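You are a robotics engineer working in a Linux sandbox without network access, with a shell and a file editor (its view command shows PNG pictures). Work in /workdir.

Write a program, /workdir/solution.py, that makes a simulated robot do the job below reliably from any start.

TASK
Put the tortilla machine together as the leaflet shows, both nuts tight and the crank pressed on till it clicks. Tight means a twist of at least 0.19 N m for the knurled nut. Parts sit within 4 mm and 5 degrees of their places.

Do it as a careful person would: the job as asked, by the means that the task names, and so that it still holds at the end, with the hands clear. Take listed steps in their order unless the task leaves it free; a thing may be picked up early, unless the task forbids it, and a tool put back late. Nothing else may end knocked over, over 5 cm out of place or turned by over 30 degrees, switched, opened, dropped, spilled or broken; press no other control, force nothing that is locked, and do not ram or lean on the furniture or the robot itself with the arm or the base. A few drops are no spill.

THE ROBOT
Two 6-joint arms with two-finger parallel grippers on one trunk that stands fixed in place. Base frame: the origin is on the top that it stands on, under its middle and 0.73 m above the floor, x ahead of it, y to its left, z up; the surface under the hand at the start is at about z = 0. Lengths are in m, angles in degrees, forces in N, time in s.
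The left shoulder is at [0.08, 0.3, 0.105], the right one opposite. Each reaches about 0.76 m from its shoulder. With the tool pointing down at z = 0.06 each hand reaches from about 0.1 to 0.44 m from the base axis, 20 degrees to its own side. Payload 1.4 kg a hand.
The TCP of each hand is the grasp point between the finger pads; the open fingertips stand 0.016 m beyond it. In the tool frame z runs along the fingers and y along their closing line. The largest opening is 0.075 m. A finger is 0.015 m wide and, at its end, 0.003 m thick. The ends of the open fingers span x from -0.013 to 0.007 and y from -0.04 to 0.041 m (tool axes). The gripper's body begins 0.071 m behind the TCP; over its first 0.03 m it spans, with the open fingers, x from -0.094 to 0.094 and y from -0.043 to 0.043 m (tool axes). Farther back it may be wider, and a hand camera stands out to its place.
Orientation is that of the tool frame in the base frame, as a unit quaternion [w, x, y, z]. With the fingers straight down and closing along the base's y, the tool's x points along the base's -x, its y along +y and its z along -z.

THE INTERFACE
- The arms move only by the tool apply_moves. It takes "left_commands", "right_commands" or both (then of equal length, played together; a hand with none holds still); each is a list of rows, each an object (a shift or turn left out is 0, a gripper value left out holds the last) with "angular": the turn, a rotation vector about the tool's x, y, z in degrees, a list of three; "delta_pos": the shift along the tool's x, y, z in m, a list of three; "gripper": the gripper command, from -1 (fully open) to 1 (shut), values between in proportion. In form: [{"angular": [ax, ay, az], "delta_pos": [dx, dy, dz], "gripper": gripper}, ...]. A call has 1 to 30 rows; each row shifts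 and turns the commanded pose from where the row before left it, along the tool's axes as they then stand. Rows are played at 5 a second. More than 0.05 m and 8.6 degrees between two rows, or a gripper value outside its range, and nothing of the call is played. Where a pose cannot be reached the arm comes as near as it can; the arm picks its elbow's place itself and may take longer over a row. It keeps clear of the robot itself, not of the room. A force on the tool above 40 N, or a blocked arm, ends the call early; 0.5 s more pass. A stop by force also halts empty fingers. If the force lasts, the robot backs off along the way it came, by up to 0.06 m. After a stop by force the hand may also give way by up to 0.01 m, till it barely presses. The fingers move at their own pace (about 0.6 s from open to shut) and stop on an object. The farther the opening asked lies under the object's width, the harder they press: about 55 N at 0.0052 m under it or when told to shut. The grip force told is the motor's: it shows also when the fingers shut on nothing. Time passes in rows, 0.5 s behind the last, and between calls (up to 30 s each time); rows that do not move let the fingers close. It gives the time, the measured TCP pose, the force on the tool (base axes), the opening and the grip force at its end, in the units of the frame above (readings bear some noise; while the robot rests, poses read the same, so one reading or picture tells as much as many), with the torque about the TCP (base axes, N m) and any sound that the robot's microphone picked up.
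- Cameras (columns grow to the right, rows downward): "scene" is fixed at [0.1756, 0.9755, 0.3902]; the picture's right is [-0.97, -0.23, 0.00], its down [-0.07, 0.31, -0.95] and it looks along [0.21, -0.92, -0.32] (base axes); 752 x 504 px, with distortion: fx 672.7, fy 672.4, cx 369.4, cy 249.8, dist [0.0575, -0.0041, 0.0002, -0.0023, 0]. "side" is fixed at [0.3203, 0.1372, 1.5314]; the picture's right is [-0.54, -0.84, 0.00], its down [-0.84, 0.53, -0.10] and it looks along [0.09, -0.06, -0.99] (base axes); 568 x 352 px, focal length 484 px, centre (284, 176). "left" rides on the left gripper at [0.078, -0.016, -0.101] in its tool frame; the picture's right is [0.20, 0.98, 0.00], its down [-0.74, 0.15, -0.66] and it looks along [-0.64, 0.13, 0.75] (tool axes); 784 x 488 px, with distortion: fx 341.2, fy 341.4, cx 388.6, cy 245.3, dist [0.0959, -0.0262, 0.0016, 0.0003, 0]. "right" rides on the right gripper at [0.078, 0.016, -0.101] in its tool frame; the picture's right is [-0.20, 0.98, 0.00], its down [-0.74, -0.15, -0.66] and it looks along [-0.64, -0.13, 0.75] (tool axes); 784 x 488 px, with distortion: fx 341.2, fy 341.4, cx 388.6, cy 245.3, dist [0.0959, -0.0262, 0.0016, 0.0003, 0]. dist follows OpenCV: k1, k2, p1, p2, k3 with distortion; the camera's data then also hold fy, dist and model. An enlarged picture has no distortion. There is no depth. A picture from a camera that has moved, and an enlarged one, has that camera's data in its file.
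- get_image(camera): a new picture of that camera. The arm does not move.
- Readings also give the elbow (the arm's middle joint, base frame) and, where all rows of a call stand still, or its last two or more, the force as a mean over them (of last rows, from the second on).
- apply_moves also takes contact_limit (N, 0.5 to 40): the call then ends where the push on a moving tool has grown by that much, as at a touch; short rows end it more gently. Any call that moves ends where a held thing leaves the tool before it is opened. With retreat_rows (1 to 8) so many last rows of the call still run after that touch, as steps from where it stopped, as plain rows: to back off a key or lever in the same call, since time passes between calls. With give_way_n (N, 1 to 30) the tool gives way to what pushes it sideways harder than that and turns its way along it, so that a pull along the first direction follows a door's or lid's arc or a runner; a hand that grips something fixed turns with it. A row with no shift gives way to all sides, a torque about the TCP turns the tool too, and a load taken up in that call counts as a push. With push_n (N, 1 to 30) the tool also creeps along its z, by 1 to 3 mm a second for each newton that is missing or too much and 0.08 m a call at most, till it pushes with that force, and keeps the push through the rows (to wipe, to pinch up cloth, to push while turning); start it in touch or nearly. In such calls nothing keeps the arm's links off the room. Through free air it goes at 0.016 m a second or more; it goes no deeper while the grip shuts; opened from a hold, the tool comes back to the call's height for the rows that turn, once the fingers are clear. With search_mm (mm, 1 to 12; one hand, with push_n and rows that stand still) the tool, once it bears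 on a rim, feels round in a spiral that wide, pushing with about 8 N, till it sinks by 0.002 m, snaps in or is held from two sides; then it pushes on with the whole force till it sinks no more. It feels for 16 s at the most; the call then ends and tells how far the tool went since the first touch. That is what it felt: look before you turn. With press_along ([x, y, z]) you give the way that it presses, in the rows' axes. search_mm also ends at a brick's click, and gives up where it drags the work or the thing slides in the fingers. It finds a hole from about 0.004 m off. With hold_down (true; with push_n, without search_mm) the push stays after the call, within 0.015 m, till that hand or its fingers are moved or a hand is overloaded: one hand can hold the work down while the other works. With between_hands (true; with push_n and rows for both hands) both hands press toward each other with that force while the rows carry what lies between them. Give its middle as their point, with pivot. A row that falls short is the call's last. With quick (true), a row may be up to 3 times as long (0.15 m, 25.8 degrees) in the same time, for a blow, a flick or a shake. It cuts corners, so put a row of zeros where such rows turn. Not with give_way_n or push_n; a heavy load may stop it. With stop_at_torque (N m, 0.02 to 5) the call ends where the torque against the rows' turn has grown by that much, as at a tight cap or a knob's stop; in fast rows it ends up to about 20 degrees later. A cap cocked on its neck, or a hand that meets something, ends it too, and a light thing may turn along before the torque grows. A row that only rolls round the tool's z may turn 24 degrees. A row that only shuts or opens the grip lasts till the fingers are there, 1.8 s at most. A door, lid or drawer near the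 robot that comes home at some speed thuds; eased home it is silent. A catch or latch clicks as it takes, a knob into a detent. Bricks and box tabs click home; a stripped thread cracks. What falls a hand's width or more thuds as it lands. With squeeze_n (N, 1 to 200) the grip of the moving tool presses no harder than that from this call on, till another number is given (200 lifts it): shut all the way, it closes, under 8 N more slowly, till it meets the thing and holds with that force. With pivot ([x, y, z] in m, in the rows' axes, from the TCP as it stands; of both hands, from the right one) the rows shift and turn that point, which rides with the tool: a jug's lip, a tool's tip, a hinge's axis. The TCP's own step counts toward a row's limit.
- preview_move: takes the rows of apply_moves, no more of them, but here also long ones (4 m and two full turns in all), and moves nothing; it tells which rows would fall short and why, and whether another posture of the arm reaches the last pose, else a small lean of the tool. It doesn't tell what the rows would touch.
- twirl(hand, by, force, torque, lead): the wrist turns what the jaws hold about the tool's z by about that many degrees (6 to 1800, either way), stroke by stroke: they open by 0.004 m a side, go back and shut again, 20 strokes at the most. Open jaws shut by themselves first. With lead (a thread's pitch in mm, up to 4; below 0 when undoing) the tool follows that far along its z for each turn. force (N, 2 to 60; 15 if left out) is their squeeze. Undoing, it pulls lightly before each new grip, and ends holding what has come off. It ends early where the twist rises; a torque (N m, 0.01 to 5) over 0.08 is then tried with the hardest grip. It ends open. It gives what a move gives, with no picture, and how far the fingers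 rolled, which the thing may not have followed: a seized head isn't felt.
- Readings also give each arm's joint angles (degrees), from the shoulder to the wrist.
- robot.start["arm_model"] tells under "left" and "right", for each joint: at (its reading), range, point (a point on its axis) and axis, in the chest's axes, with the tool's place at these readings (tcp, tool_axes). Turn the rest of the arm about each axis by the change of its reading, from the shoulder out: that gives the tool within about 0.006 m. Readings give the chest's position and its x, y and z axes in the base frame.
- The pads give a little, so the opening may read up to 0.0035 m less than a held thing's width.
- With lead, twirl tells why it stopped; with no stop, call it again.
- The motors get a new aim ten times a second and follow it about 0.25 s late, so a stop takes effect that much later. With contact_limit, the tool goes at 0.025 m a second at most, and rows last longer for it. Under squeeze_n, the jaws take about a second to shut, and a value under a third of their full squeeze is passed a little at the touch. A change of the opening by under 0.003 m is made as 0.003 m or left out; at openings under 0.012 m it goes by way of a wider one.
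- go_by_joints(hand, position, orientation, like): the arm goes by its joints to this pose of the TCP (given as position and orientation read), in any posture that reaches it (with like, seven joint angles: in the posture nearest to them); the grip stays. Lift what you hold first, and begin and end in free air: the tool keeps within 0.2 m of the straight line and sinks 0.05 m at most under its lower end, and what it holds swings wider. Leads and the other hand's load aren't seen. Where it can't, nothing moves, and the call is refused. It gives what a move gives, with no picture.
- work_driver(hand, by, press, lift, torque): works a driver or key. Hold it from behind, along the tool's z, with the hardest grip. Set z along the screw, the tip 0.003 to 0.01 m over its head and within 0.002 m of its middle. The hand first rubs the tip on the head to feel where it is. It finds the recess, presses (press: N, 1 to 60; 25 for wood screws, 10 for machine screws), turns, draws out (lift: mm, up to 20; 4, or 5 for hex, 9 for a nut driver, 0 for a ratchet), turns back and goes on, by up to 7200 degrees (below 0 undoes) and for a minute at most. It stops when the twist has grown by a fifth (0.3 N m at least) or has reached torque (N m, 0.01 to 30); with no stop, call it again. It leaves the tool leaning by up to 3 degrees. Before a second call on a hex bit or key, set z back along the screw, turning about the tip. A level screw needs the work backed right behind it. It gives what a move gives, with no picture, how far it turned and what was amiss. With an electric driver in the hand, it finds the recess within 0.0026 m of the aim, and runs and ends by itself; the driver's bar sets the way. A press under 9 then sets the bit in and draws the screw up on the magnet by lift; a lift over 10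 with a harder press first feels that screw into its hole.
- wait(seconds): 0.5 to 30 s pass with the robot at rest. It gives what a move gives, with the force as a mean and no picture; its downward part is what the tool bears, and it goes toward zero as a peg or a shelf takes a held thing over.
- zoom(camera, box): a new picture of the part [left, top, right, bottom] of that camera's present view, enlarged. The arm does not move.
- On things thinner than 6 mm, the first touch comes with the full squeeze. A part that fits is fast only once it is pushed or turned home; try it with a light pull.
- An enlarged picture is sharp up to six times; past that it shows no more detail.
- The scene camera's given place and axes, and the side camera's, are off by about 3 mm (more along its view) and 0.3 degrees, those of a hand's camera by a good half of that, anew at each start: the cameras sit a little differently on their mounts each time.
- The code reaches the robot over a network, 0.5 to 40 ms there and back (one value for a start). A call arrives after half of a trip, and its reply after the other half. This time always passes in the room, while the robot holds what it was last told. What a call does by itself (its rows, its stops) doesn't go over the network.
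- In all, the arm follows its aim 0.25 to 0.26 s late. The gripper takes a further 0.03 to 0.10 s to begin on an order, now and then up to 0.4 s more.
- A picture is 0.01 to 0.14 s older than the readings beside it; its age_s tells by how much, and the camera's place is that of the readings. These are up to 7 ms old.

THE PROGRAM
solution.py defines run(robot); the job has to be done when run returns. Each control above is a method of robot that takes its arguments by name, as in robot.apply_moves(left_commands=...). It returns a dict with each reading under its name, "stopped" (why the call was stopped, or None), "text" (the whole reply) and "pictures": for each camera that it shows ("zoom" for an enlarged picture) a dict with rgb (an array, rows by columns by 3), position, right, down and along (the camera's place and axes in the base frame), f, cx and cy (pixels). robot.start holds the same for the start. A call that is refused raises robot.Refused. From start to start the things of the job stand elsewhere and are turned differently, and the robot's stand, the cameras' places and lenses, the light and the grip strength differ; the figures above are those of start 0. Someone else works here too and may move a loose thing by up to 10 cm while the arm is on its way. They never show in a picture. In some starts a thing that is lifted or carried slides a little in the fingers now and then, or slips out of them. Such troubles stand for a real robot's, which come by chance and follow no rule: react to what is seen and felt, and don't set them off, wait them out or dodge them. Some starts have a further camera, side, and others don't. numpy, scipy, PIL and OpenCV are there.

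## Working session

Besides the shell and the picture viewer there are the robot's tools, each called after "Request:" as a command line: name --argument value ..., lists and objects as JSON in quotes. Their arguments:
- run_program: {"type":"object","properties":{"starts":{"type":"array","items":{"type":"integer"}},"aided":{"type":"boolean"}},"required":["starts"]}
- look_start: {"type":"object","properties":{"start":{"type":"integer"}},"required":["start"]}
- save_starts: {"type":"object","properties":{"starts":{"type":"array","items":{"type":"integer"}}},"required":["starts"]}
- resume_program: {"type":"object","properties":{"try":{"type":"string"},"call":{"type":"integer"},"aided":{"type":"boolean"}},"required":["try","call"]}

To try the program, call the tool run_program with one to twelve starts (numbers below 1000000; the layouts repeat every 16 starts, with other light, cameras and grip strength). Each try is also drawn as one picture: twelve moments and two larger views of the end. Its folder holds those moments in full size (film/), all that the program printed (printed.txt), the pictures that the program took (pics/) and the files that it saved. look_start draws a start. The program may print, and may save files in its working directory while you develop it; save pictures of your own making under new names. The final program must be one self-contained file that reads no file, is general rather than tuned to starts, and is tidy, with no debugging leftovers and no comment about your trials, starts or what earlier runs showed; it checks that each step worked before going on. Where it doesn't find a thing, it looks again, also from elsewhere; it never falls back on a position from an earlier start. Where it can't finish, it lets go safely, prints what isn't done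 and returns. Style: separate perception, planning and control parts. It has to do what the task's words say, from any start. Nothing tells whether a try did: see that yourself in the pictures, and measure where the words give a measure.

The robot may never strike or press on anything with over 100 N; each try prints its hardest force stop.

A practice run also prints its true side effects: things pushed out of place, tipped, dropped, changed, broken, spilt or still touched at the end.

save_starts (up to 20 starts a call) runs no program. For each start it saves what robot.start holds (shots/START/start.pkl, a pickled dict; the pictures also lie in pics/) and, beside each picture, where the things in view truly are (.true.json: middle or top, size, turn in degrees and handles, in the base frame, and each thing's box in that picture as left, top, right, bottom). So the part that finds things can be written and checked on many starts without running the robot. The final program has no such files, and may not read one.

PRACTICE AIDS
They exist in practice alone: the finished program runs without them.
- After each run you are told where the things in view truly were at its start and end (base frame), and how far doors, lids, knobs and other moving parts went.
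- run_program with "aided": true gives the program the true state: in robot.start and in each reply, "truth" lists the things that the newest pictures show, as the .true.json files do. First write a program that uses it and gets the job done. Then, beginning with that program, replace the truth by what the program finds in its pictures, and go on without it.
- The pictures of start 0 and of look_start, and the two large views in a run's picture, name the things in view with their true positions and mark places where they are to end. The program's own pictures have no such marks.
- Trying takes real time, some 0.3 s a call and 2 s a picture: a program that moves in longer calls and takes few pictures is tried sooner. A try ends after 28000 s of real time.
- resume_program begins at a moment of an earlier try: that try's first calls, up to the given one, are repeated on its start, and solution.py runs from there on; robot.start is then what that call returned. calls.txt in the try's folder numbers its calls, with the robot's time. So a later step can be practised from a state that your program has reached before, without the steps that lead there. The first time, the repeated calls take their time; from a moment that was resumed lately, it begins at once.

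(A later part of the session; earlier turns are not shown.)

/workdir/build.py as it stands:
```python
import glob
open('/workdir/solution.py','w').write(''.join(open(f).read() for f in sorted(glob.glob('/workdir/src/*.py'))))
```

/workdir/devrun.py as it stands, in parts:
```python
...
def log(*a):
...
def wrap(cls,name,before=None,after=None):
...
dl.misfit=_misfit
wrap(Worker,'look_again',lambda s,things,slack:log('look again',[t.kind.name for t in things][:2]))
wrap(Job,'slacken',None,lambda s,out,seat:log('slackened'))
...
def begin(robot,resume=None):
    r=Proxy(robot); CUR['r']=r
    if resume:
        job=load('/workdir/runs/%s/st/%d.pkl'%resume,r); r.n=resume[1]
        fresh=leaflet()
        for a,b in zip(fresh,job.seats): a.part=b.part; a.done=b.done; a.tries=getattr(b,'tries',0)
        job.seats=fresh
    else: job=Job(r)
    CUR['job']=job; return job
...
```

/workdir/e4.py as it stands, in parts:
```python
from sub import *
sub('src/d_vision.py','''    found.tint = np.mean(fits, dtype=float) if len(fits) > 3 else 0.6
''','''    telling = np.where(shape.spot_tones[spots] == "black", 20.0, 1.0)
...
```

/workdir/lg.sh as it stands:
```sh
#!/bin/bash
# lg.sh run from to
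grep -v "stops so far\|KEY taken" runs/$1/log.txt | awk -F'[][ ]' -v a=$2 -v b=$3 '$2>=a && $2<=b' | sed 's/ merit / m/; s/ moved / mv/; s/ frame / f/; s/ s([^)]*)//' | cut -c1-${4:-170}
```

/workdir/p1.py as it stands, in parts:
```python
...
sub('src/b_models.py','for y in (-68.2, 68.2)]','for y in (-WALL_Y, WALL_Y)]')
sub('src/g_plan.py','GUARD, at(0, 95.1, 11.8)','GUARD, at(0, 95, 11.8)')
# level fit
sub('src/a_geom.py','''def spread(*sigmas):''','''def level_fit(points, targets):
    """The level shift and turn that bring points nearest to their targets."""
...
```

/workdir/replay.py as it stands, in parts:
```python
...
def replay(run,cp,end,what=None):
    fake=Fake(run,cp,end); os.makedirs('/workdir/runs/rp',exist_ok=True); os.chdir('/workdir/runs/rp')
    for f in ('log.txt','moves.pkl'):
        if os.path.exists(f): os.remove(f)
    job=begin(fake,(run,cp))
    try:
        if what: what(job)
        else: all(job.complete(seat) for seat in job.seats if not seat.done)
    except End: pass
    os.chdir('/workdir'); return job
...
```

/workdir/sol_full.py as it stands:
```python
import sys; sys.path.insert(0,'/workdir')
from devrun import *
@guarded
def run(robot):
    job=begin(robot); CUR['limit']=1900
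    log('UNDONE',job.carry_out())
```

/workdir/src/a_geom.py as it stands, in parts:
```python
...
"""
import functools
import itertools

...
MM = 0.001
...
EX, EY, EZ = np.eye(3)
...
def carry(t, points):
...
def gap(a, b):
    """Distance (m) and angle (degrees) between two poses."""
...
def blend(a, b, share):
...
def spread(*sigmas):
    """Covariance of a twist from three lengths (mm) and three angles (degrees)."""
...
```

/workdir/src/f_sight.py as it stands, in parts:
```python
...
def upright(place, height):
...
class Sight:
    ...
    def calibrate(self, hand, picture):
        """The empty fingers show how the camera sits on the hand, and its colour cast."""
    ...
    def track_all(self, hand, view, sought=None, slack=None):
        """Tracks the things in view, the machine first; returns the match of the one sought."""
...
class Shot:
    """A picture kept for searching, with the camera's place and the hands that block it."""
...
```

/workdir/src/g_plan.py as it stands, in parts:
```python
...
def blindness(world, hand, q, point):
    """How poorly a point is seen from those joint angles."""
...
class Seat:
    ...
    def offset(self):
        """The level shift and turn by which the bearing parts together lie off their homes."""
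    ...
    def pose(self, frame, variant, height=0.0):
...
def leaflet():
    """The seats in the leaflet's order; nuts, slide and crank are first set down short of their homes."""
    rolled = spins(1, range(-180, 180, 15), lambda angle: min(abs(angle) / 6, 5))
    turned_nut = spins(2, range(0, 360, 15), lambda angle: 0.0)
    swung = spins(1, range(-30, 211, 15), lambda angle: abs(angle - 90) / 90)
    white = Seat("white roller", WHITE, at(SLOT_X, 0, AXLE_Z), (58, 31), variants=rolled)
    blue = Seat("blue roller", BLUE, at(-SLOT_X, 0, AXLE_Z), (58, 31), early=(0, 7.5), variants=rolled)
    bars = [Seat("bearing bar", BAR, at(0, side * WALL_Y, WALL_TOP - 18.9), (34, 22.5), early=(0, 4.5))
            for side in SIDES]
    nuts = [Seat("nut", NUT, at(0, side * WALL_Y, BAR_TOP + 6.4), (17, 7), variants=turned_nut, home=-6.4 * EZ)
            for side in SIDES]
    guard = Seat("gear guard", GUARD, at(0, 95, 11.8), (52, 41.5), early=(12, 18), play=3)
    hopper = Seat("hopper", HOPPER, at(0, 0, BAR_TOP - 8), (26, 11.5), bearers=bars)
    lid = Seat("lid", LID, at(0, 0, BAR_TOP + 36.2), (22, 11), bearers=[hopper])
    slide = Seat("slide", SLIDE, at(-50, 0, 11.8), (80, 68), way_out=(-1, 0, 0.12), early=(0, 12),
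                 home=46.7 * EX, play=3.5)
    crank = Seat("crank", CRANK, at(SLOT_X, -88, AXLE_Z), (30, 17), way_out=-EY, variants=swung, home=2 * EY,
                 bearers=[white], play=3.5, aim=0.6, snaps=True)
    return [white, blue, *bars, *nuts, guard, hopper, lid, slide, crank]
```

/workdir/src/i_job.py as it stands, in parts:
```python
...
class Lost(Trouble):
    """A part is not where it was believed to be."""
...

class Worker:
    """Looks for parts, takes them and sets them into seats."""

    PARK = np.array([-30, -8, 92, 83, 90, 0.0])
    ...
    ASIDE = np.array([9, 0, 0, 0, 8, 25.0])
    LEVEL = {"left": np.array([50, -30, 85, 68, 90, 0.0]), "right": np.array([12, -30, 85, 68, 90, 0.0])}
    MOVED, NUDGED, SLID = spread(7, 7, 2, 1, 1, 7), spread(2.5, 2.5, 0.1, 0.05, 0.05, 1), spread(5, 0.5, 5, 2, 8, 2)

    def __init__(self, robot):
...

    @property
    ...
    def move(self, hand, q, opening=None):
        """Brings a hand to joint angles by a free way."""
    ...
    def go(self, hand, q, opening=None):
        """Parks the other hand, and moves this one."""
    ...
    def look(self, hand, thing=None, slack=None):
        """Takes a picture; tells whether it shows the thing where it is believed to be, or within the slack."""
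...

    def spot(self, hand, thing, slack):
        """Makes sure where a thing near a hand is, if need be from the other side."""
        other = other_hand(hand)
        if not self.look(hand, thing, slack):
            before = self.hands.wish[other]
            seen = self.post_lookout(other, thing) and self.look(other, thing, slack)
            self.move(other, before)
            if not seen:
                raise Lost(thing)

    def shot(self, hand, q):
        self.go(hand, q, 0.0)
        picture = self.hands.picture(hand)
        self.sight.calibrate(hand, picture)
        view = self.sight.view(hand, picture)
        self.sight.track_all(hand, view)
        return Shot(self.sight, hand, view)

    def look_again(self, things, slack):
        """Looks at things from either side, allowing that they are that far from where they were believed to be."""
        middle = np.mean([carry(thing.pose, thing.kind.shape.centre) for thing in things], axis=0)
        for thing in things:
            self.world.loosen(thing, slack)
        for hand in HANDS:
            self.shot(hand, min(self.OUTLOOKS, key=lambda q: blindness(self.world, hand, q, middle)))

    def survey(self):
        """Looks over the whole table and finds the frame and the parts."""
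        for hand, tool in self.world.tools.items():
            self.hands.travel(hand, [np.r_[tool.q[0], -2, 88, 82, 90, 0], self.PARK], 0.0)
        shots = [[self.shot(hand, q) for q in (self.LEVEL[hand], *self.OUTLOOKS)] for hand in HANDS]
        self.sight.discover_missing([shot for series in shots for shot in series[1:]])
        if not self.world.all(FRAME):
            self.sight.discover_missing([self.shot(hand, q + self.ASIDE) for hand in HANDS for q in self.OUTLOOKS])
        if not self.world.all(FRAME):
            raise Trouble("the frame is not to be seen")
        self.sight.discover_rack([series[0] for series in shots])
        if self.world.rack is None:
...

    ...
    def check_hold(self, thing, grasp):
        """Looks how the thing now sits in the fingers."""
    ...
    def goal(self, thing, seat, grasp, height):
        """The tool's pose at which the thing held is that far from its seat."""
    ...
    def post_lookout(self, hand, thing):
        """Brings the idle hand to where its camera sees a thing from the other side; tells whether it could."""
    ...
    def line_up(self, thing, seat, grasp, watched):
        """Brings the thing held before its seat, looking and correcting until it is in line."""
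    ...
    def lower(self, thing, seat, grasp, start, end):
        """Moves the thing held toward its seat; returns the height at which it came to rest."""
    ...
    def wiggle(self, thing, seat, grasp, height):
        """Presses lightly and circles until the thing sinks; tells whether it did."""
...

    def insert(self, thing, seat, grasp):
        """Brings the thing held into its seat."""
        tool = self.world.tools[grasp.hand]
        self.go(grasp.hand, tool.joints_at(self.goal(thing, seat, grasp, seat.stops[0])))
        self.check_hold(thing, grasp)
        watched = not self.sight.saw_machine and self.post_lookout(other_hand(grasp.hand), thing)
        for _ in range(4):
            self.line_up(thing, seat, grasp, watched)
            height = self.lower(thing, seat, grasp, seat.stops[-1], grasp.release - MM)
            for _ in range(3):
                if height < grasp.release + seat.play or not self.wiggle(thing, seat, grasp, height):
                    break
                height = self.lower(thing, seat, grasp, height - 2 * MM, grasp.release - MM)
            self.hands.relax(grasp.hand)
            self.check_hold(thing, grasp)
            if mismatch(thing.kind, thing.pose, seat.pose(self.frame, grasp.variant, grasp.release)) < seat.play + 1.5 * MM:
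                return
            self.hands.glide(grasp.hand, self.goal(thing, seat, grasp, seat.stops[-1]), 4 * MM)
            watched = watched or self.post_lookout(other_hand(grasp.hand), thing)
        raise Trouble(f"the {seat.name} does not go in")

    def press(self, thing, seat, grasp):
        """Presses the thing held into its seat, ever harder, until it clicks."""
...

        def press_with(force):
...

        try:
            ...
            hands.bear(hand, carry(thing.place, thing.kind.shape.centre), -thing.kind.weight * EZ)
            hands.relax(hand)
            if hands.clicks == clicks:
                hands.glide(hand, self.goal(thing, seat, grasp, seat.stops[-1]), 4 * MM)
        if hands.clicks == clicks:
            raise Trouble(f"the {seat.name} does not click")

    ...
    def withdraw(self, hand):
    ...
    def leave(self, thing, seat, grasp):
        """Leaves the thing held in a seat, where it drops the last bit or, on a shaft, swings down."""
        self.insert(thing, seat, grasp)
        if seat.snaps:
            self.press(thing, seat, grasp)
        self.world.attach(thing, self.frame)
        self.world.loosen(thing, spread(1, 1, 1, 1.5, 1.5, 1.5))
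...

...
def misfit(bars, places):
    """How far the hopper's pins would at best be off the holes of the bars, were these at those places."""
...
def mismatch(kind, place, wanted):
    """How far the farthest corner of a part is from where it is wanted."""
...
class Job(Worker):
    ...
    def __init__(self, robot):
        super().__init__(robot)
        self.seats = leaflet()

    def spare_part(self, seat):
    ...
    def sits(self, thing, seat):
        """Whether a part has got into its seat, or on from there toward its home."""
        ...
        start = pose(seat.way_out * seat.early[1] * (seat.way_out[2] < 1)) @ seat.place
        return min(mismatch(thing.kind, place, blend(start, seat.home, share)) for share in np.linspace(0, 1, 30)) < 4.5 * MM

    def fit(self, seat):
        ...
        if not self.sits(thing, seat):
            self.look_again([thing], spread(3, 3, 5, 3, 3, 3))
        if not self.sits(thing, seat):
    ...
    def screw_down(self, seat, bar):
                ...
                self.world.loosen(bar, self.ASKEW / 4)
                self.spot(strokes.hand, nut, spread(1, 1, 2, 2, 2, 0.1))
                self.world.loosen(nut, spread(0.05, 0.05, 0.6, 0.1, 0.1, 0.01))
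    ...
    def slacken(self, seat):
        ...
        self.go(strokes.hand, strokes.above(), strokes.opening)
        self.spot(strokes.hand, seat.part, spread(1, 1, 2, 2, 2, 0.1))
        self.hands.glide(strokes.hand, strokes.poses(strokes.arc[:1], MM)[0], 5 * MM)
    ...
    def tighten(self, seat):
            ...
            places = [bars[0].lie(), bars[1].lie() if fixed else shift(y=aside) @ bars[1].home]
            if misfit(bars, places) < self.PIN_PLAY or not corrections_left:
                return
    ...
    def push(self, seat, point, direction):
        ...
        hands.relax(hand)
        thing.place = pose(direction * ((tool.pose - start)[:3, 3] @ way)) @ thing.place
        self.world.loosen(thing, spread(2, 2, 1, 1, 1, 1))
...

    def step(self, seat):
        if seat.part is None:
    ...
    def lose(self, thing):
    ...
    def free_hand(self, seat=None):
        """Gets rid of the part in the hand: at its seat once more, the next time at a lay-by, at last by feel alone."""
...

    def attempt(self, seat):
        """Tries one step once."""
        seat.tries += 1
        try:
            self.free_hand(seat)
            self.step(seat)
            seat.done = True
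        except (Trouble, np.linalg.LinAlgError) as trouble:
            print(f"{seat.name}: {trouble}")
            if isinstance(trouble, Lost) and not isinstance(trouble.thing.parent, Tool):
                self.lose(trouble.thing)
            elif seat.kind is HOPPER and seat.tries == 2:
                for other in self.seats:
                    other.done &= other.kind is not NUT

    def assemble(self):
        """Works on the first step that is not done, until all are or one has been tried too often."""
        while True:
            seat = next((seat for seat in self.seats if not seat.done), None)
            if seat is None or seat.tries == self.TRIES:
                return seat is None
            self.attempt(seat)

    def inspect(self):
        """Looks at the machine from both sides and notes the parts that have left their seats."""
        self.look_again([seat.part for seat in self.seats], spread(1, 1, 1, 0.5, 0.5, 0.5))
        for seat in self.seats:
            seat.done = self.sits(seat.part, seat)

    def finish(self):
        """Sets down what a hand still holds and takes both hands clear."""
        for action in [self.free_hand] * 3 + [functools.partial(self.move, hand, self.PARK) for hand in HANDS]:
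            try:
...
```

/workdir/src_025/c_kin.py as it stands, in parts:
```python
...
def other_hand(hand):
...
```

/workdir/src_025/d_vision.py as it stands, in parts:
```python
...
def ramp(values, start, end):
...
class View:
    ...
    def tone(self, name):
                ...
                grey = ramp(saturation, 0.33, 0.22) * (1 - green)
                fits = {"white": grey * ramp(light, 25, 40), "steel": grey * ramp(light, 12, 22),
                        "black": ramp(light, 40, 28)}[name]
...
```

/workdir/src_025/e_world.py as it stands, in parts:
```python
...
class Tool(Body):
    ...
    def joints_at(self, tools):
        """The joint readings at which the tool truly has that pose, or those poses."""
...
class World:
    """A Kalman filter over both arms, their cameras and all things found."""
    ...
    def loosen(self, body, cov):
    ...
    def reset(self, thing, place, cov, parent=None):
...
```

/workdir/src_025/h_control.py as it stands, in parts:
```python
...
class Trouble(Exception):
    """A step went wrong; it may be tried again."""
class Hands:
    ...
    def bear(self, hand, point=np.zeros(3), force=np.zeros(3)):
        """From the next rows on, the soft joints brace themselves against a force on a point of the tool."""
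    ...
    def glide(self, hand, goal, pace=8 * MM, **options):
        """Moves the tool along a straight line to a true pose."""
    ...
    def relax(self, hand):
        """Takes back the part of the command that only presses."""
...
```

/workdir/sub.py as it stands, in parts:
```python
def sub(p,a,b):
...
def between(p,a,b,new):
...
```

View /workdir/v/a.jpg

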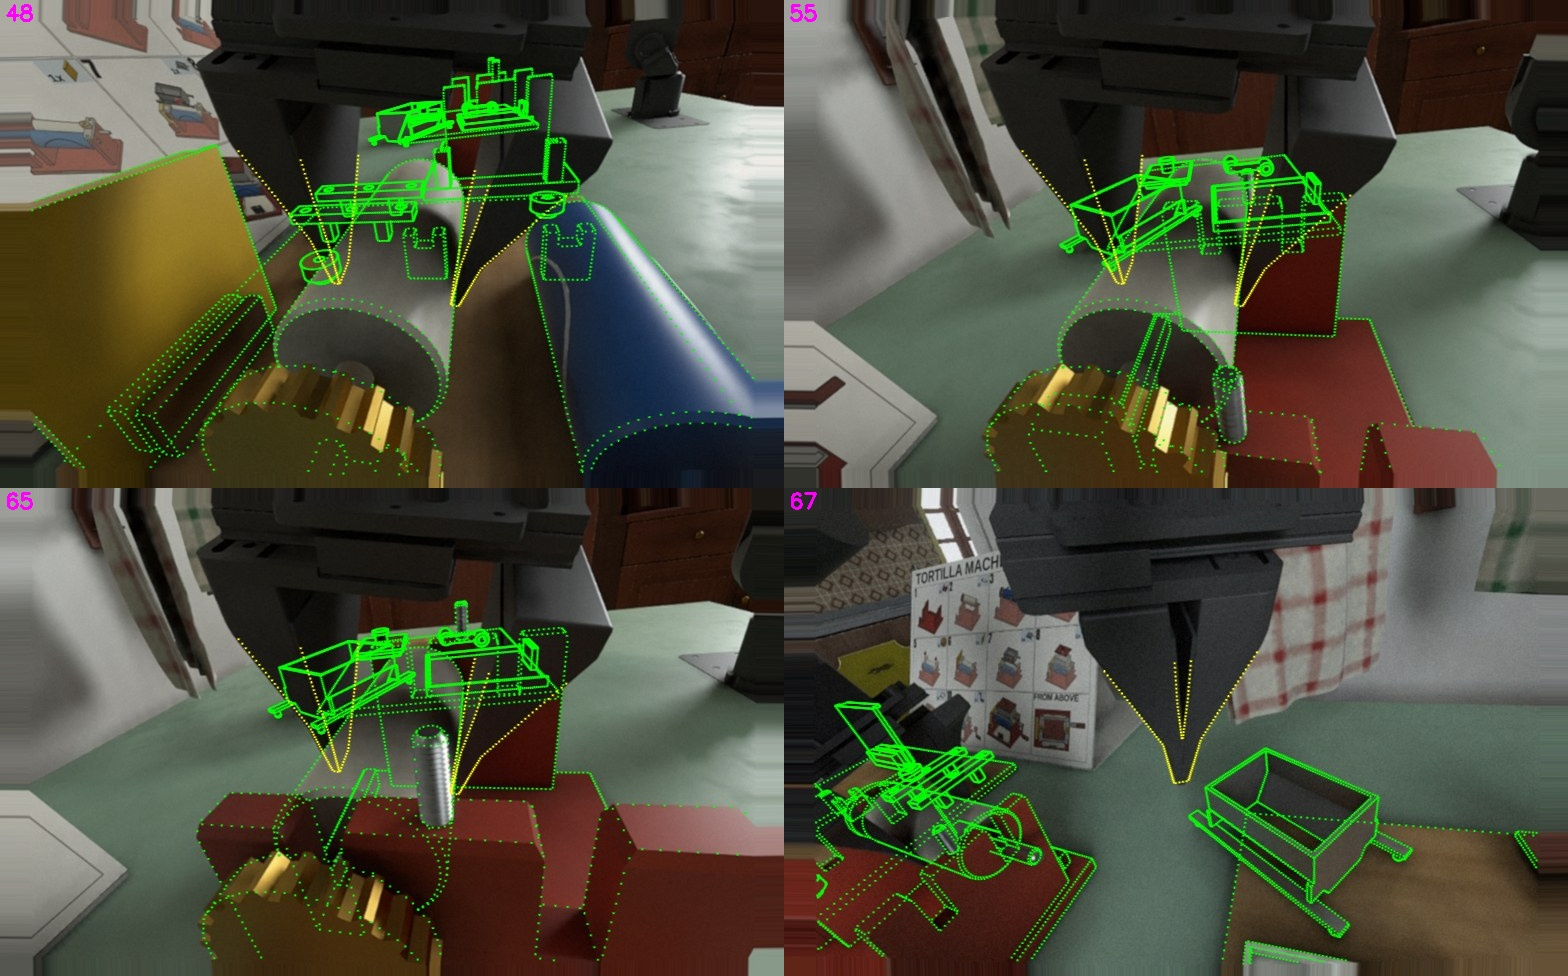

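```bash
cd /workdir; sed -i 's/all(job.complete(seat) for seat in job.seats if not seat.done)/job.assemble()/' replay.py; cat > t42.py <<'E'
from replay import *
m=dl.match
def match(view,shape,*a):
    f=m(view,shape,*a)
    if shape is WHITE.shape and f.length: print(CUR['r'].n,'sup %.2f tint %.2f clut %.2f len %.0f merit %.2f'%(f.support,f.tint,f.clutter,f.length,f.merit))
    return f
dl.match=match
replay('026_start46',38,67)
E
python t42.py | awk '!s[$1]++'; ./lg.sh 026_start32 490 553 | grep -v checkpoint; ./lg.sh 026_start43 410 426;  ./lg.sh 026_start32 120 166; ./lg.sh 026_start32 368 380
```

```text
40 sup 0.43 tint 0.82 clut 0.05 len 1204 merit 0.43
42 sup 0.56 tint 0.73 clut 0.01 len 1476 merit 0.55
48 sup 0.51 tint 0.63 clut 0.04 len 1585 merit 0.44
50 sup 0.54 tint 0.53 clut 0.04 len 1597 merit 0.40
53 sup 0.51 tint 0.54 clut 0.05 len 1431 merit 0.39
55 sup 0.51 tint 0.51 clut 0.04 len 1420 merit 0.36
65 sup 0.41 tint 0.58 clut 0.06 len 1010 merit 0.32
[503 918s]  lower 68.0->-1.0: 0.4 [-1. -2. -2.]
[505 919s]  look r slide m0.74  mv(0.2 -0.4 -0.4|0.6 0.6 0.7) at (-49.5 -1.1 13.8|0.6 0.4 0.8) fram 0.82/724
[508 922s]  look r slide m0.74  mv(0.4 -0.0 0.7|-0.1 -0.2 0.1) at (-49.1 -1.2 12.5|0.5 0.2 0.9) hopp 0.73/1358
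[511 936s]  look l slide m0.76  mv(0.6 -0.0 0.1|-0.3 -0.1 0.1) at (-48.5 -1.2 12.7|0.3 0.1 1.0) hopp 0.69/1990
[513 938s]  look l slide m0.74  mv(0.9 2.8 0.3|-0.3 -0.2 0.7) at (-47.6 1.6 13.0|-0.0 -0.2 1.7) hopp 0.66/1561
[513 938s] approach slide left c2.7 rel0.0 w0.0 (-72.8 -0.6 28.3|112.6 99.4 24.5)
[529 955s]  look l slide m0.70  mv(-2.9 -1.5 0.1|0.7 0.4 -1.0) at (-7.7 0.0 13.1|0.7 0.3 0.7) hopp 0.67/2064
[529 955s] PRINT slide: the slide is not yet at its stop
[529 955s] FAILED slide (-7.7 0.0 13.1|0.7 0.3 0.7)
[531 958s]  look l slide m0.75  mv(2.4 -0.1 0.4|-0.0 -0.9 0.1) at (-5.3 -0.1 13.6|0.7 -0.7 0.8) hopp 0.73/2041
[533 960s]  look l slide m0.71  mv(0.1 -0.1 0.1|0.0 0.0 -0.1) at (-5.2 -0.2 13.6|0.7 -0.6 0.7) hopp 0.70/1718
[533 960s] approach slide left c2.7 rel0.0 w0.0 (-72.8 -0.6 28.3|112.6 99.4 24.5)
[541 968s]  look l slide m0.74  mv(-0.6 0.8 0.1|-0.2 -0.0 0.5) at (-6.7 0.6 13.8|0.6 -0.6 1.2) hopp 0.67/2013
[541 968s] PRINT slide: the slide is not yet at its stop
[541 968s] FAILED slide (-6.7 0.6 13.8|0.6 -0.6 1.2)
[543 970s]  look l slide m0.75  mv(1.4 -0.5 0.2|0.2 -0.3 -0.2) at (-5.3 0.2 13.9|0.7 -0.9 0.9) hopp 0.74/2260
[545 972s]  look l slide m0.71  mv(0.5 0.0 0.3|0.4 -0.2 0.1) at (-4.8 0.2 14.3|1.1 -1.1 1.0) hopp 0.69/1665
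[545 972s] approach slide left c2.8 rel0.0 w0.0 (-72.8 -0.6 28.3|112.6 99.4 24.5)
[552 979s]  look l slide m0.73  mv(1.4 -0.2 -0.4|-0.2 0.2 -0.1) at (-5.1 0.0 13.9|0.9 -0.9 0.9) hopp 0.65/2282
[552 979s] DONE slide (-5.1 0.0 13.9|0.9 -0.9 0.9)
[410 782s]  look r lid m0.67  mv(0.2 -0.2 0.4|-0.3 -0.0 -0.2) at (-0.4 0.6 149.4|-0.5 -0.6 179.3) hopp 0.77/464
[410 782s] DONE lid (-0.4 0.6 149.4|-0.5 -0.6 179.3)
[410 782s] == checkpoint lid cpu 117 mem 622
[413 789s]  look r slide m0.74  mv(2.2 -6.5 -0.6|0.5 0.9 0.1) at (-2.3 -235.4 10.5|0.5 0.5 0.2) fram 0.75/273
[416 801s]  look l slide m0.07 NOT TAKEN mv(-0.6 0.1 -0.1|0.0 -0.0 -0.2) at (-2.9 -235.3 10.4|0.5 0.5 0.1) -
[416 801s] PRINT slide: the slide is not where it was
[416 801s] FAILED slide 
[416 801s] == checkpoint slide cpu 118 mem 622
[416 801s] search [ 324. -103.   11.] ['slide']
[423 813s] searched; missing []
[425 818s]  look r slide m0.80  mv(0.1 0.0 -0.5|-0.1 0.1 0.0) at (95.5 -249.5 9.5|0.1 -1.0 -0.1) fram 0.61/303
[120 198s]  look l bearing bar m0.81  mv(1.5 -0.2 0.7|-1.0 -0.3 0.2) at (-0.2 -66.9 86.8|-0.7 1.6 -179.6) fram 0.71/1778
[120 198s] DONE bearing bar (-0.2 -66.9 86.8|-0.7 1.6 -179.6)
[120 198s] == checkpoint bearing bar cpu 72 mem 616
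[122 204s]  look l bearing bar m0.89  mv(-0.1 1.5 -0.0|0.2 0.1 0.3) at (107.4 402.9 9.2|-0.4 -0.4 96.2) -
[124 206s]  look l bearing bar m0.90  mv(0.2 -0.1 -0.0|0.2 0.1 0.1) at (107.5 403.2 9.2|-0.3 -0.1 96.3) -
[124 206s] approach bearing bar left c4.7 rel4.5 w18.0 (32.2 0.0 32.8|0.0 170.0 0.0)
[128 213s]  fingers l 0.0 -> 17.2 F 54.7
[129 215s] STOP apply_moves stopped in row 6 (left hand): the held thing left the tool; the commanded pose is now the measured one
[129 215s] KEY stopped in row 6 (left hand) the held thing left the tool; the commanded pose is now the measured one
[129 215s] PRINT bearing bar: the left hand was stopped (stopped in row 6 (left hand): the held thing left the tool; the commanded pose is now the measured one)
[129 215s] FAILED bearing bar 
[129 215s] == checkpoint bearing bar cpu 73 mem 616
[130 216s]  fingers l 0.0 -> 0.0 F 40.0
[130 216s] search [434. 434.  39.] ['bearing bar']
[136 224s] searched; missing []
[138 230s]  look l bearing bar m0.90  mv(-0.3 0.7 0.5|0.6 0.4 -0.1) at (102.0 409.2 9.3|-0.6 -0.2 96.3) -
[140 232s]  look l bearing bar m0.89  mv(-0.0 0.2 0.0|0.5 0.2 -0.0) at (101.8 409.2 9.3|-0.3 0.3 96.2) -
[140 232s] approach bearing bar left c4.6 rel4.5 w18.0 (32.2 0.0 32.8|0.0 170.0 0.0)
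[143 236s]  fingers l 0.0 -> 17.0 F 55.2
[145 238s]  look l bearing bar m0.87  mv(2.4 0.4 -1.6|2.1 -1.1 0.8) at (99.5 408.6 35.5|2.2 1.6 97.1) -
[147 244s]  look l bearing bar m0.79  mv(1.8 -1.2 -0.6|1.2 -1.1 0.6) at (-0.8 67.0 118.5|1.0 -1.2 0.2) whit 0.89/484
[150 247s]  look l bearing bar m0.82  mv(-0.8 -0.0 0.5|0.1 -0.0 0.2) at (-1.1 68.1 108.6|0.1 0.1 0.2) whit 0.88/637
[153 251s]  look l bearing bar m0.78  mv(0.1 0.1 0.0|-0.1 -0.5 -0.0) at (-1.3 68.1 108.8|-0.2 -0.4 -0.1) whit 0.87/625
[156 256s]  look l bearing bar m0.83  mv(-0.7 -0.2 -0.1|-0.0 0.2 -0.0) at (-0.5 68.4 108.3|-0.2 0.3 0.2) whit 0.88/626
[160 260s]  lower 22.5->3.5: 4.0 [ 2. -2.  3.]
[162 260s]  look l bearing bar m0.85  mv(-0.0 0.4 0.7|0.0 0.3 0.1) at (-0.9 68.4 90.9|-0.1 0.7 -0.1) whit 0.88/682
[165 264s]  look l bearing bar m0.81  mv(-3.9 -0.6 7.3|0.3 2.9 0.2) at (-4.7 67.8 93.4|0.2 3.6 0.1) whit 0.86/637
[165 264s] look again ['bearing bar']
[369 718s]  lower 41.5->17.0: 17.1 [ 1. -1.  0.]
[371 719s]  look l gear guard m0.85  mv(-0.1 0.7 0.0|-0.1 0.1 0.1) at (-1.0 95.3 28.6|-0.2 0.3 -0.0) blue 0.86/824
[374 722s]  look l gear guard m0.76  mv(-0.5 0.5 2.4|2.4 -1.2 0.4) at (-1.5 95.8 14.2|2.3 -0.9 0.4) blue 0.86/929
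[374 722s] look again ['gear guard']
[379 733s] DONE gear guard (-1.7 95.7 14.1|2.1 0.7 -0.2)
[379 733s] == checkpoint gear guard cpu 111 mem 616Traceback (most recent call last):
  File "/workdir/t42.py", line 8, in <module>
    replay('026_start46',38,67)
    ~~~~~~^^^^^^^^^^^^^^^^^^^^^
  File "/workdir/replay.py", line 30, in replay
    else: job.assemble()
          ~~~~~~~~~~~~^^
  File "/workdir/src/i_job.py", line 553, in assemble
    self.attempt(seat)
    ~~~~~~~~~~~~^^^^^^
  File "/workdir/devrun.py", line 40, in g
    out=f(s,*a,**k)
  File "/workdir/src/i_job.py", line 537, in attempt
    self.step(seat)
    ~~~~~~~~~^^^^^^
  File "/workdir/src/i_job.py", line 488, in step
    self.fit(seat)
    ~~~~~~~~^^^^^^
  File "/workdir/src/i_job.py", line 388, in fit
    if not self.bring(thing, seat):
           ~~~~~~~~~~^^^^^^^^^^^^^
  File "/workdir/src/i_job.py", line 279, in bring
    self.leave(thing, seat, grasp)
    ~~~~~~~~~~^^^^^^^^^^^^^^^^^^^^
  File "/workdir/src/i_job.py", line 295, in leave
    self.spot(grasp.hand, thing, spread(2, 2, 3, 3, 3, 3))
    ~~~~~~~~~^^^^^^^^^^^^^^^^^^^^^^^^^^^^^^^^^^^^^^^^^^^^^
  File "/workdir/src/i_job.py", line 58, in spot
    if not self.look(hand, thing, slack):
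           ~~~~~~~~~^^^^^^^^^^^^^^^^^^^^
  File "/workdir/src/i_job.py", line 51, in look
    view = self.sight.view(hand, self.hands.picture(hand))
                                 ~~~~~~~~~~~~~~~~~~^^^^^^
  File "/workdir/src/h_control.py", line 127, in picture
    picture = self.robot.get_image(camera=hand)["pictures"][hand]
              ~~~~~~~~~~~~~~~~~~~~^^^^^^^^^^^^^
  File "/workdir/devrun.py", line 19, in g
    s.n+=1; rep=f(**k); s.t=rep.get('t',s.t)
                ~^^^^^
  File "/workdir/replay.py", line 20, in get_image
    s.n=min(k for k in s.pics if k>s.n and camera in s.pics[k]); CUR['r'].n=s.n
        ~~~^^^^^^^^^^^^^^^^^^^^^^^^^^^^^^^^^^^^^^^^^^^^^^^^^^^^
ValueError: min() iterable argument is empty
```

```bash
cd /workdir; python crop.py 026_start32 162:150,100,650,480:o 165:o 165; ./lg.sh 026_start32 165 172
```

```text
[165 264s]  look l bearing bar m0.81  mv(-3.9 -0.6 7.3|0.3 2.9 0.2) at (-4.7 67.8 93.4|0.2 3.6 0.1) whit 0.86/637
[165 264s] look again ['bearing bar']
[170 274s] DONE bearing bar (-0.1 68.2 87.3|-1.3 0.3 -0.8)
[170 274s] == checkpoint bearing bar cpu 81 mem 616
```

View /workdir/v/a.jpg

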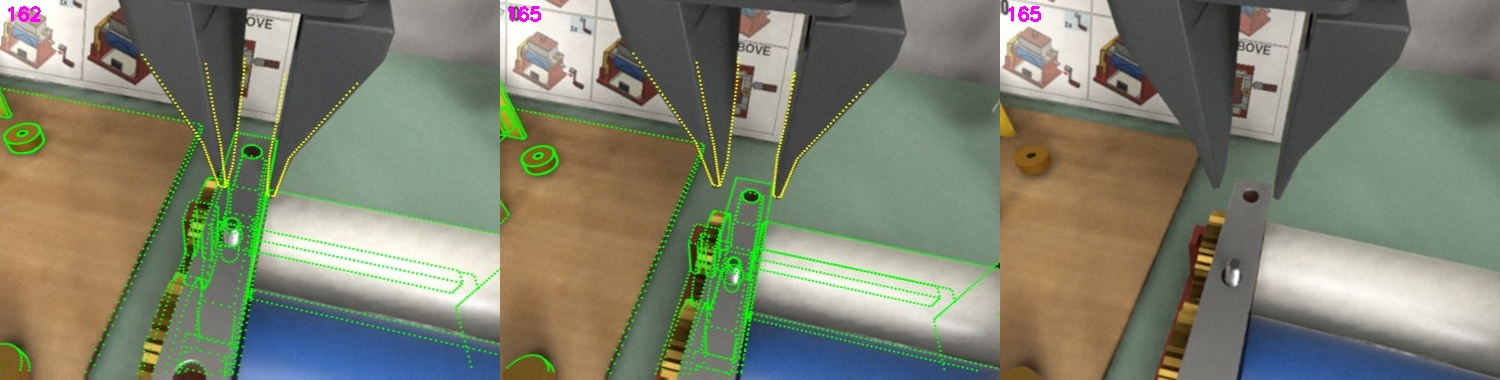

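```bash
cd /workdir; cat > p2.py <<'E'
from sub import *
J='src/i_job.py'
sub('src/d_vision.py','"white": grey * ramp(light, 25, 40)','"white": grey * ramp(light, 20, 34)')
between(J,'    def spot(self, hand, thing, slack):','    def survey(self):','''    def spot(self, hand, thing, slack):
        """Looks at a thing near a hand, if need be from the other side; tells whether it was seen."""
        if self.look(hand, thing, slack):
            return True
        other = other_hand(hand)
        before = self.hands.wish[other]
        seen = self.post_lookout(other, thing) and self.look(other, thing, slack)
        self.move(other, before)
        return seen

    def confirm(self, hand, thing, slack):
        if not self.spot(hand, thing, slack):
            raise Lost(thing)

    def outlook(self, hand, thing):
        """Brings a hand to the outlook from which it sees a thing best."""
        middle = carry(thing.pose, thing.kind.shape.centre)
        self.go(hand, min(self.OUTLOOKS, key=lambda q: blindness(self.world, hand, q, middle)), 0.0)

    def look_again(self, thing):
        """Looks at a thing from afar on either side; tells whether it was seen."""
        self.world.loosen(thing, self.UNSURE)
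        seen = False
        for hand in HANDS:
            self.outlook(hand, thing)
            seen |= self.look(hand, thing)
        return seen

    def shot(self, hand, q):
        self.go(hand, q, 0.0)
        picture = self.hands.picture(hand)
        self.sight.calibrate(hand, picture)
        view = self.sight.view(hand, picture)
        self.sight.track_all(hand, view)
        return Shot(self.sight, hand, view)

''')
sub(J,'''    MOVED, NUDGED, SLID = spread(7, 7, 2, 1, 1, 7), spread(2.5, 2.5, 0.1, 0.05, 0.05, 1), spread(5, 0.5, 5, 2, 8, 2)
''','''    MOVED, NUDGED = spread(7, 7, 2, 1, 1, 7), spread(2.5, 2.5, 0.1, 0.05, 0.05, 1)
    SLID, UNSURE = spread(5, 0.5, 5, 2, 8, 2), spread(3, 3, 5, 3, 3, 3)
''')
between(J,'    def insert(self, thing, seat, grasp):','    def press(self','''    def insert(self, thing, seat, grasp):
        """Brings the thing held from before its seat into it."""
        watched = not self.sight.saw_machine and self.post_lookout(other_hand(grasp.hand), thing)
        for _ in range(4):
            self.line_up(thing, seat, grasp, watched)
            height = self.lower(thing, seat, grasp, seat.stops[-1], grasp.release - MM)
            for _ in range(3):
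                if height < grasp.release + seat.play or not self.wiggle(thing, seat, grasp, height):
                    break
                height = self.lower(thing, seat, grasp, height - 2 * MM, grasp.release - MM)
            self.hands.relax(grasp.hand)
            self.check_hold(thing, grasp)
            if mismatch(thing.kind, thing.pose, seat.pose(self.frame, grasp.variant, grasp.release)) < seat.play + 1.5 * MM:
                return
            self.hands.glide(grasp.hand, self.goal(thing, seat, grasp, seat.stops[-1]), 4 * MM)
            watched = watched or self.post_lookout(other_hand(grasp.hand), thing)
        raise Trouble(f"the {seat.name} does not go in")

''')
sub(J,'''            hands.relax(hand)
            if hands.clicks == clicks:
                hands.glide(hand, self.goal(thing, seat, grasp, seat.stops[-1]), 4 * MM)
''','''            hands.relax(hand)
''')
sub(J,'''        self.insert(thing, seat, grasp)
        if seat.snaps:
            self.press(thing, seat, grasp)
''','''        self.go(grasp.hand, self.world.tools[grasp.hand].joints_at(self.goal(thing, seat, grasp, seat.stops[0])))
        self.check_hold(thing, grasp)
        try:
            self.insert(thing, seat, grasp)
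            if seat.snaps:
                self.press(thing, seat, grasp)
        except Trouble:
            self.hands.glide(grasp.hand, self.goal(thing, seat, grasp, seat.stops[0]), 4 * MM)
            raise
''')
sub(J,'self.spot(grasp.hand, thing, spread(2, 2, 3, 3, 3, 3))','self.confirm(grasp.hand, thing, spread(2, 2, 3, 3, 3, 3))')
sub(J,'''                self.spot(strokes.hand, nut, spread(1, 1, 2, 2, 2, 0.1))''','''                self.confirm(strokes.hand, nut, spread(1, 1, 2, 2, 2, 0.1))''')
sub(J,'''        self.spot(strokes.hand, seat.part, spread(1, 1, 2, 2, 2, 0.1))''','''        self.confirm(strokes.hand, seat.part, spread(1, 1, 2, 2, 2, 0.1))''')
sub(J,'''        return min(mismatch(thing.kind, place, blend(start, seat.home, share)) for share in np.linspace(0, 1, 30)) < 4.5 * MM
''','''        off = min(mismatch(thing.kind, place, blend(start, seat.home, share)) for share in np.linspace(0, 1, 30))
        return off < seat.play + 2.5 * MM
''')
sub(J,'self.look_again([thing], spread(3, 3, 5, 3, 3, 3))','self.look_again(thing)')
between(J,'        thing.place = pose(direction * ((tool.pose - start)','    def step(self, seat):','''        pushed = pose(direction * ((tool.pose - start)[:3, 3] @ way)) @ thing.place
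        self.world.reset(thing, upright(pushed, seat.home[2, 3]), spread(2, 2, 0.2, 0.2, 0.2, 1.5), self.frame)
        hands.glide(hand, pose(-5 * MM * way) @ tool.pose, 4 * MM)
        self.withdraw(hand)
        self.confirm(hand, thing, spread(5, 5, 0.3, 0.3, 0.3, 3))
        if (seat.home - thing.place)[:3, 3] @ direction > 2.2 * MM:
            raise Trouble(f"the {seat.name} is not yet at its stop")

''')
sub('src/g_plan.py','home=46.7 * EX','home=46.2 * EX')
between(J,'    def attempt(self, seat):','    def assemble(self):','''    def attempt(self, seat):
        """Tries one step once, after clearing up what the last try left behind."""
        seat.tries += 1
        try:
            self.free_hand(seat)
            if self.unseen is not None and not (self.unseen.parent is self.frame and self.look_again(self.unseen)):
                self.lose(self.unseen)
            self.unseen = None
            if seat is self.next_seat():
                self.step(seat)
                seat.done = True
        except (Trouble, np.linalg.LinAlgError) as trouble:
            print(f"{seat.name}: {trouble}")
            if isinstance(trouble, Lost) and not isinstance(trouble.thing.parent, Tool):
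                self.unseen = trouble.thing
            elif seat.kind is HOPPER and seat.tries == 2:
                for other in self.seats:
                    other.done &= other.kind is not NUT

    def next_seat(self):
        return next((seat for seat in self.seats if not seat.done), None)

''')
between(J,'    def assemble(self):','    def finish(self):','''    def assemble(self):
        """Works on the first step that is not done, until all are or one has been tried too often."""
        while self.next_seat() is not None and self.next_seat().tries < self.TRIES:
            self.attempt(self.next_seat())
        return self.next_seat() is None

    def inspect(self):
        """Looks at the machine from both sides and notes the parts that have left their seats."""
        for seat in self.seats:
            self.world.loosen(seat.part, spread(1, 1, 1, 0.5, 0.5, 0.5))
        for hand in HANDS:
            self.outlook(hand, self.frame)
            self.look(hand)
        for seat in self.seats:
            seat.done = self.sits(seat.part, seat)

''')
sub(J,'''        self.seats = leaflet()
''','''        self.seats, self.unseen = leaflet(), None
''')
sub('devrun.py',"wrap(Worker,'look_again',lambda s,things,slack:log('look again',[t.kind.name for t in things][:2]))","wrap(Worker,'look_again',lambda s,t:log('look again',t.kind.name))")
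sub('devrun.py',"        job.seats=fresh\n","        job.seats=fresh; job.unseen=getattr(job,'unseen',None)\n")
E
python p2.py; sed -n '/def press(self/,/^class Strokes/p' src/i_job.py; sed -n '/def free_hand/,/def attempt/p' src/i_job.py
```

```text
    def press(self, thing, seat, grasp):
        """Presses the thing held into its seat, ever harder, until it clicks."""
        hands, hand, clicks = self.hands, grasp.hand, self.hands.clicks
        way = self.frame.pose[:3, :3] @ seat.way_out
        q = self.world.tools[hand].joints_at(self.goal(thing, seat, grasp, -2 * MM))

        def press_with(force):
            hands.bear(hand, thing.place[:3, 3], force * way - thing.kind.weight * EZ)
            hands.play(hand, [q] * 2, pressing=True, lead=False)

        try:
            for hardest in range(2, 30, 2):
                press_with(hardest)
                if hands.clicks > clicks:
                    break
            for force in range(hardest - 6, 0, -6):
                press_with(force)
        finally:
            hands.bear(hand, carry(thing.place, thing.kind.shape.centre), -thing.kind.weight * EZ)
            hands.relax(hand)
        if hands.clicks == clicks:
            raise Trouble(f"the {seat.name} does not click")

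    def let_go(self, hand, thing, grip):
        """Opens the fingers as far as there is room, and draws the hand back."""
        tool, space = self.world.tools[hand], Space(self.world, hand, without=[thing])
        openings = [grip.width + spare * MM for spare in (11, 8, 6)]
        opening = next((wide for wide in openings if space.room(tool.q, wide) > 1.5 * MM), grip.width + 4 * MM)
        self.hands.bear(hand)
        self.hands.play(hand, [self.hands.wish[hand]] * 4, opening, pressing=True)
        self.world.loosen(tool, Tool.REST)
        self.withdraw(hand)

    def withdraw(self, hand):
        tool = self.world.tools[hand]
        back = np.array([tool.pose @ shift(z=-step * MM) for step in (6, 12, 18, 25, 32)])
        self.hands.play(hand, tool.joints_at(leaned(tool, back, tool.pose[:3, 3], 12)))

    def bring(self, thing, seat):
        """Takes a thing and leaves it in a seat; tells whether there was a way to do so."""
        grasp = self.approach(thing, seat)
        if grasp is not None:
            self.grasp = grasp
            self.take(thing, grasp)
            self.leave(thing, seat, grasp)
        return grasp is not None

    def leave(self, thing, seat, grasp):
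        """Leaves the thing held in a seat, where it drops the last bit or, on a shaft, swings down."""
        self.go(grasp.hand, self.world.tools[grasp.hand].joints_at(self.goal(thing, seat, grasp, seat.stops[0])))
        self.check_hold(thing, grasp)
        try:
            self.insert(thing, seat, grasp)
            if seat.snaps:
                self.press(thing, seat, grasp)
        except Trouble:
            self.hands.glide(grasp.hand, self.goal(thing, seat, grasp, seat.stops[0]), 4 * MM)
            raise
        self.world.attach(thing, self.frame)
        self.world.loosen(thing, spread(1, 1, 1, 1.5, 1.5, 1.5))
        self.let_go(grasp.hand, thing, grasp.grip)
        if seat.snaps:
            thing.place = pose(thing.place[:3, 3]) @ turn(y=90)
            self.look(grasp.hand, thing, spread(1, 2, 1, 1, 15, 1))
        else:
            thing.place = shift(z=(seat.place @ grasp.variant - thing.place)[2, 3]) @ thing.place
            self.confirm(grasp.hand, thing, spread(2, 2, 3, 3, 3, 3))


class Strokes:
    def free_hand(self, seat=None):
        """Gets rid of the part in the hand: at its seat once more, the next time at a lay-by, at last by feel alone."""
        grasp = self.grasp
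        thing = grasp and self.world.load(grasp.hand)
        if thing is None:
            return
        if grasp.held_at(self.hands.set_fingers(grasp.hand, 0.0)):
            grasp.failures += 1
            place, put = self.way_to_leave(thing, seat if grasp.failures == 1 else None)
            if grasp.failures <= 2:
                self.leave(thing, place, put)
                return
            self.go(grasp.hand, self.world.tools[grasp.hand].joints_at(self.goal(thing, place, put, place.stops[0])))
            self.lower(thing, place, put, place.stops[0], 0.0)
            self.let_go(grasp.hand, thing, grasp.grip)
        self.hands.bear(grasp.hand)
        self.lose(thing)

    def way_to_leave(self, thing, seat):
        """The seat, or else a lay-by, that the part held can be brought to, and how."""
        put = seat and seat.kind is thing.kind and choose_put(self.world, thing, seat, self.grasp)
        if put:
            return seat, put
        self.shunned.add((self.grasp.hand, self.grasp.grip))
        for stand in (self.sight.stand(thing.kind) if self.grasp.failures <= 2 else None, None):
            place = lay_by(self.world, thing, stand)
            put = choose_put(self.world, thing, place, self.grasp)
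            if put is not None:
                return place, put
        raise Trouble(f"there is no place to set the {thing.kind.name} down")

    def attempt(self, seat):
```

```bash
cd /workdir; cat > p3.py <<'E'
from sub import *
J='src/i_job.py'
sub('src/a_geom.py','import functools\n','import contextlib\nimport functools\n')
between(J,'        try:\n            for hardest in','        if hands.clicks == clicks:\n            raise Trouble(f"the {seat.name} does not click")','''        with contextlib.suppress(Trouble):
            for hardest in range(2, 30, 2):
                press_with(hardest)
                if hands.clicks > clicks:
                    break
            for force in range(hardest - 6, 0, -6):
                press_with(force)
        hands.bear(hand, carry(thing.place, thing.kind.shape.centre), -thing.kind.weight * EZ)
        hands.relax(hand)
''')
sub(J,'''class Worker:
''','''class Jammed(Trouble):
    """A part does not go into its seat."""


class Worker:
''')
sub(J,'raise Trouble(f"the {seat.name} does not go in")','raise Jammed(f"the {seat.name} does not go in")')
sub(J,'elif seat.kind is HOPPER and seat.tries == 2:','elif isinstance(trouble, Jammed) and seat.kind is HOPPER and self.grasp.failures == 1:')
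sub(J,'''        self.hands.bear(grasp.hand)
        self.lose(thing)
''','''        self.hands.bear(grasp.hand)
        if seat and seat.kind is thing.kind and gap(seat.pose(self.frame, grasp.variant), thing.pose)[0] < 40 * MM:
            self.world.reset(thing, seat.offset() @ seat.place @ grasp.variant, World.FLOOR, self.frame)
            self.unseen = thing
        else:
            self.lose(thing)
''')
sub(J,'if misfit(bars, places) < self.PIN_PLAY or not corrections_left:','if misfit(bars, places) < self.PIN_PLAY / np.sqrt(seat.tries) or not corrections_left:')
E
python p3.py; python build.py; python -c "
import ast;ast.parse(open('solution.py').read())"; wc solution.py; cp solution.py sol_built_027.py; cp sol_full.py solution.py
```

```text
  2477  14748 125850 solution.py
```

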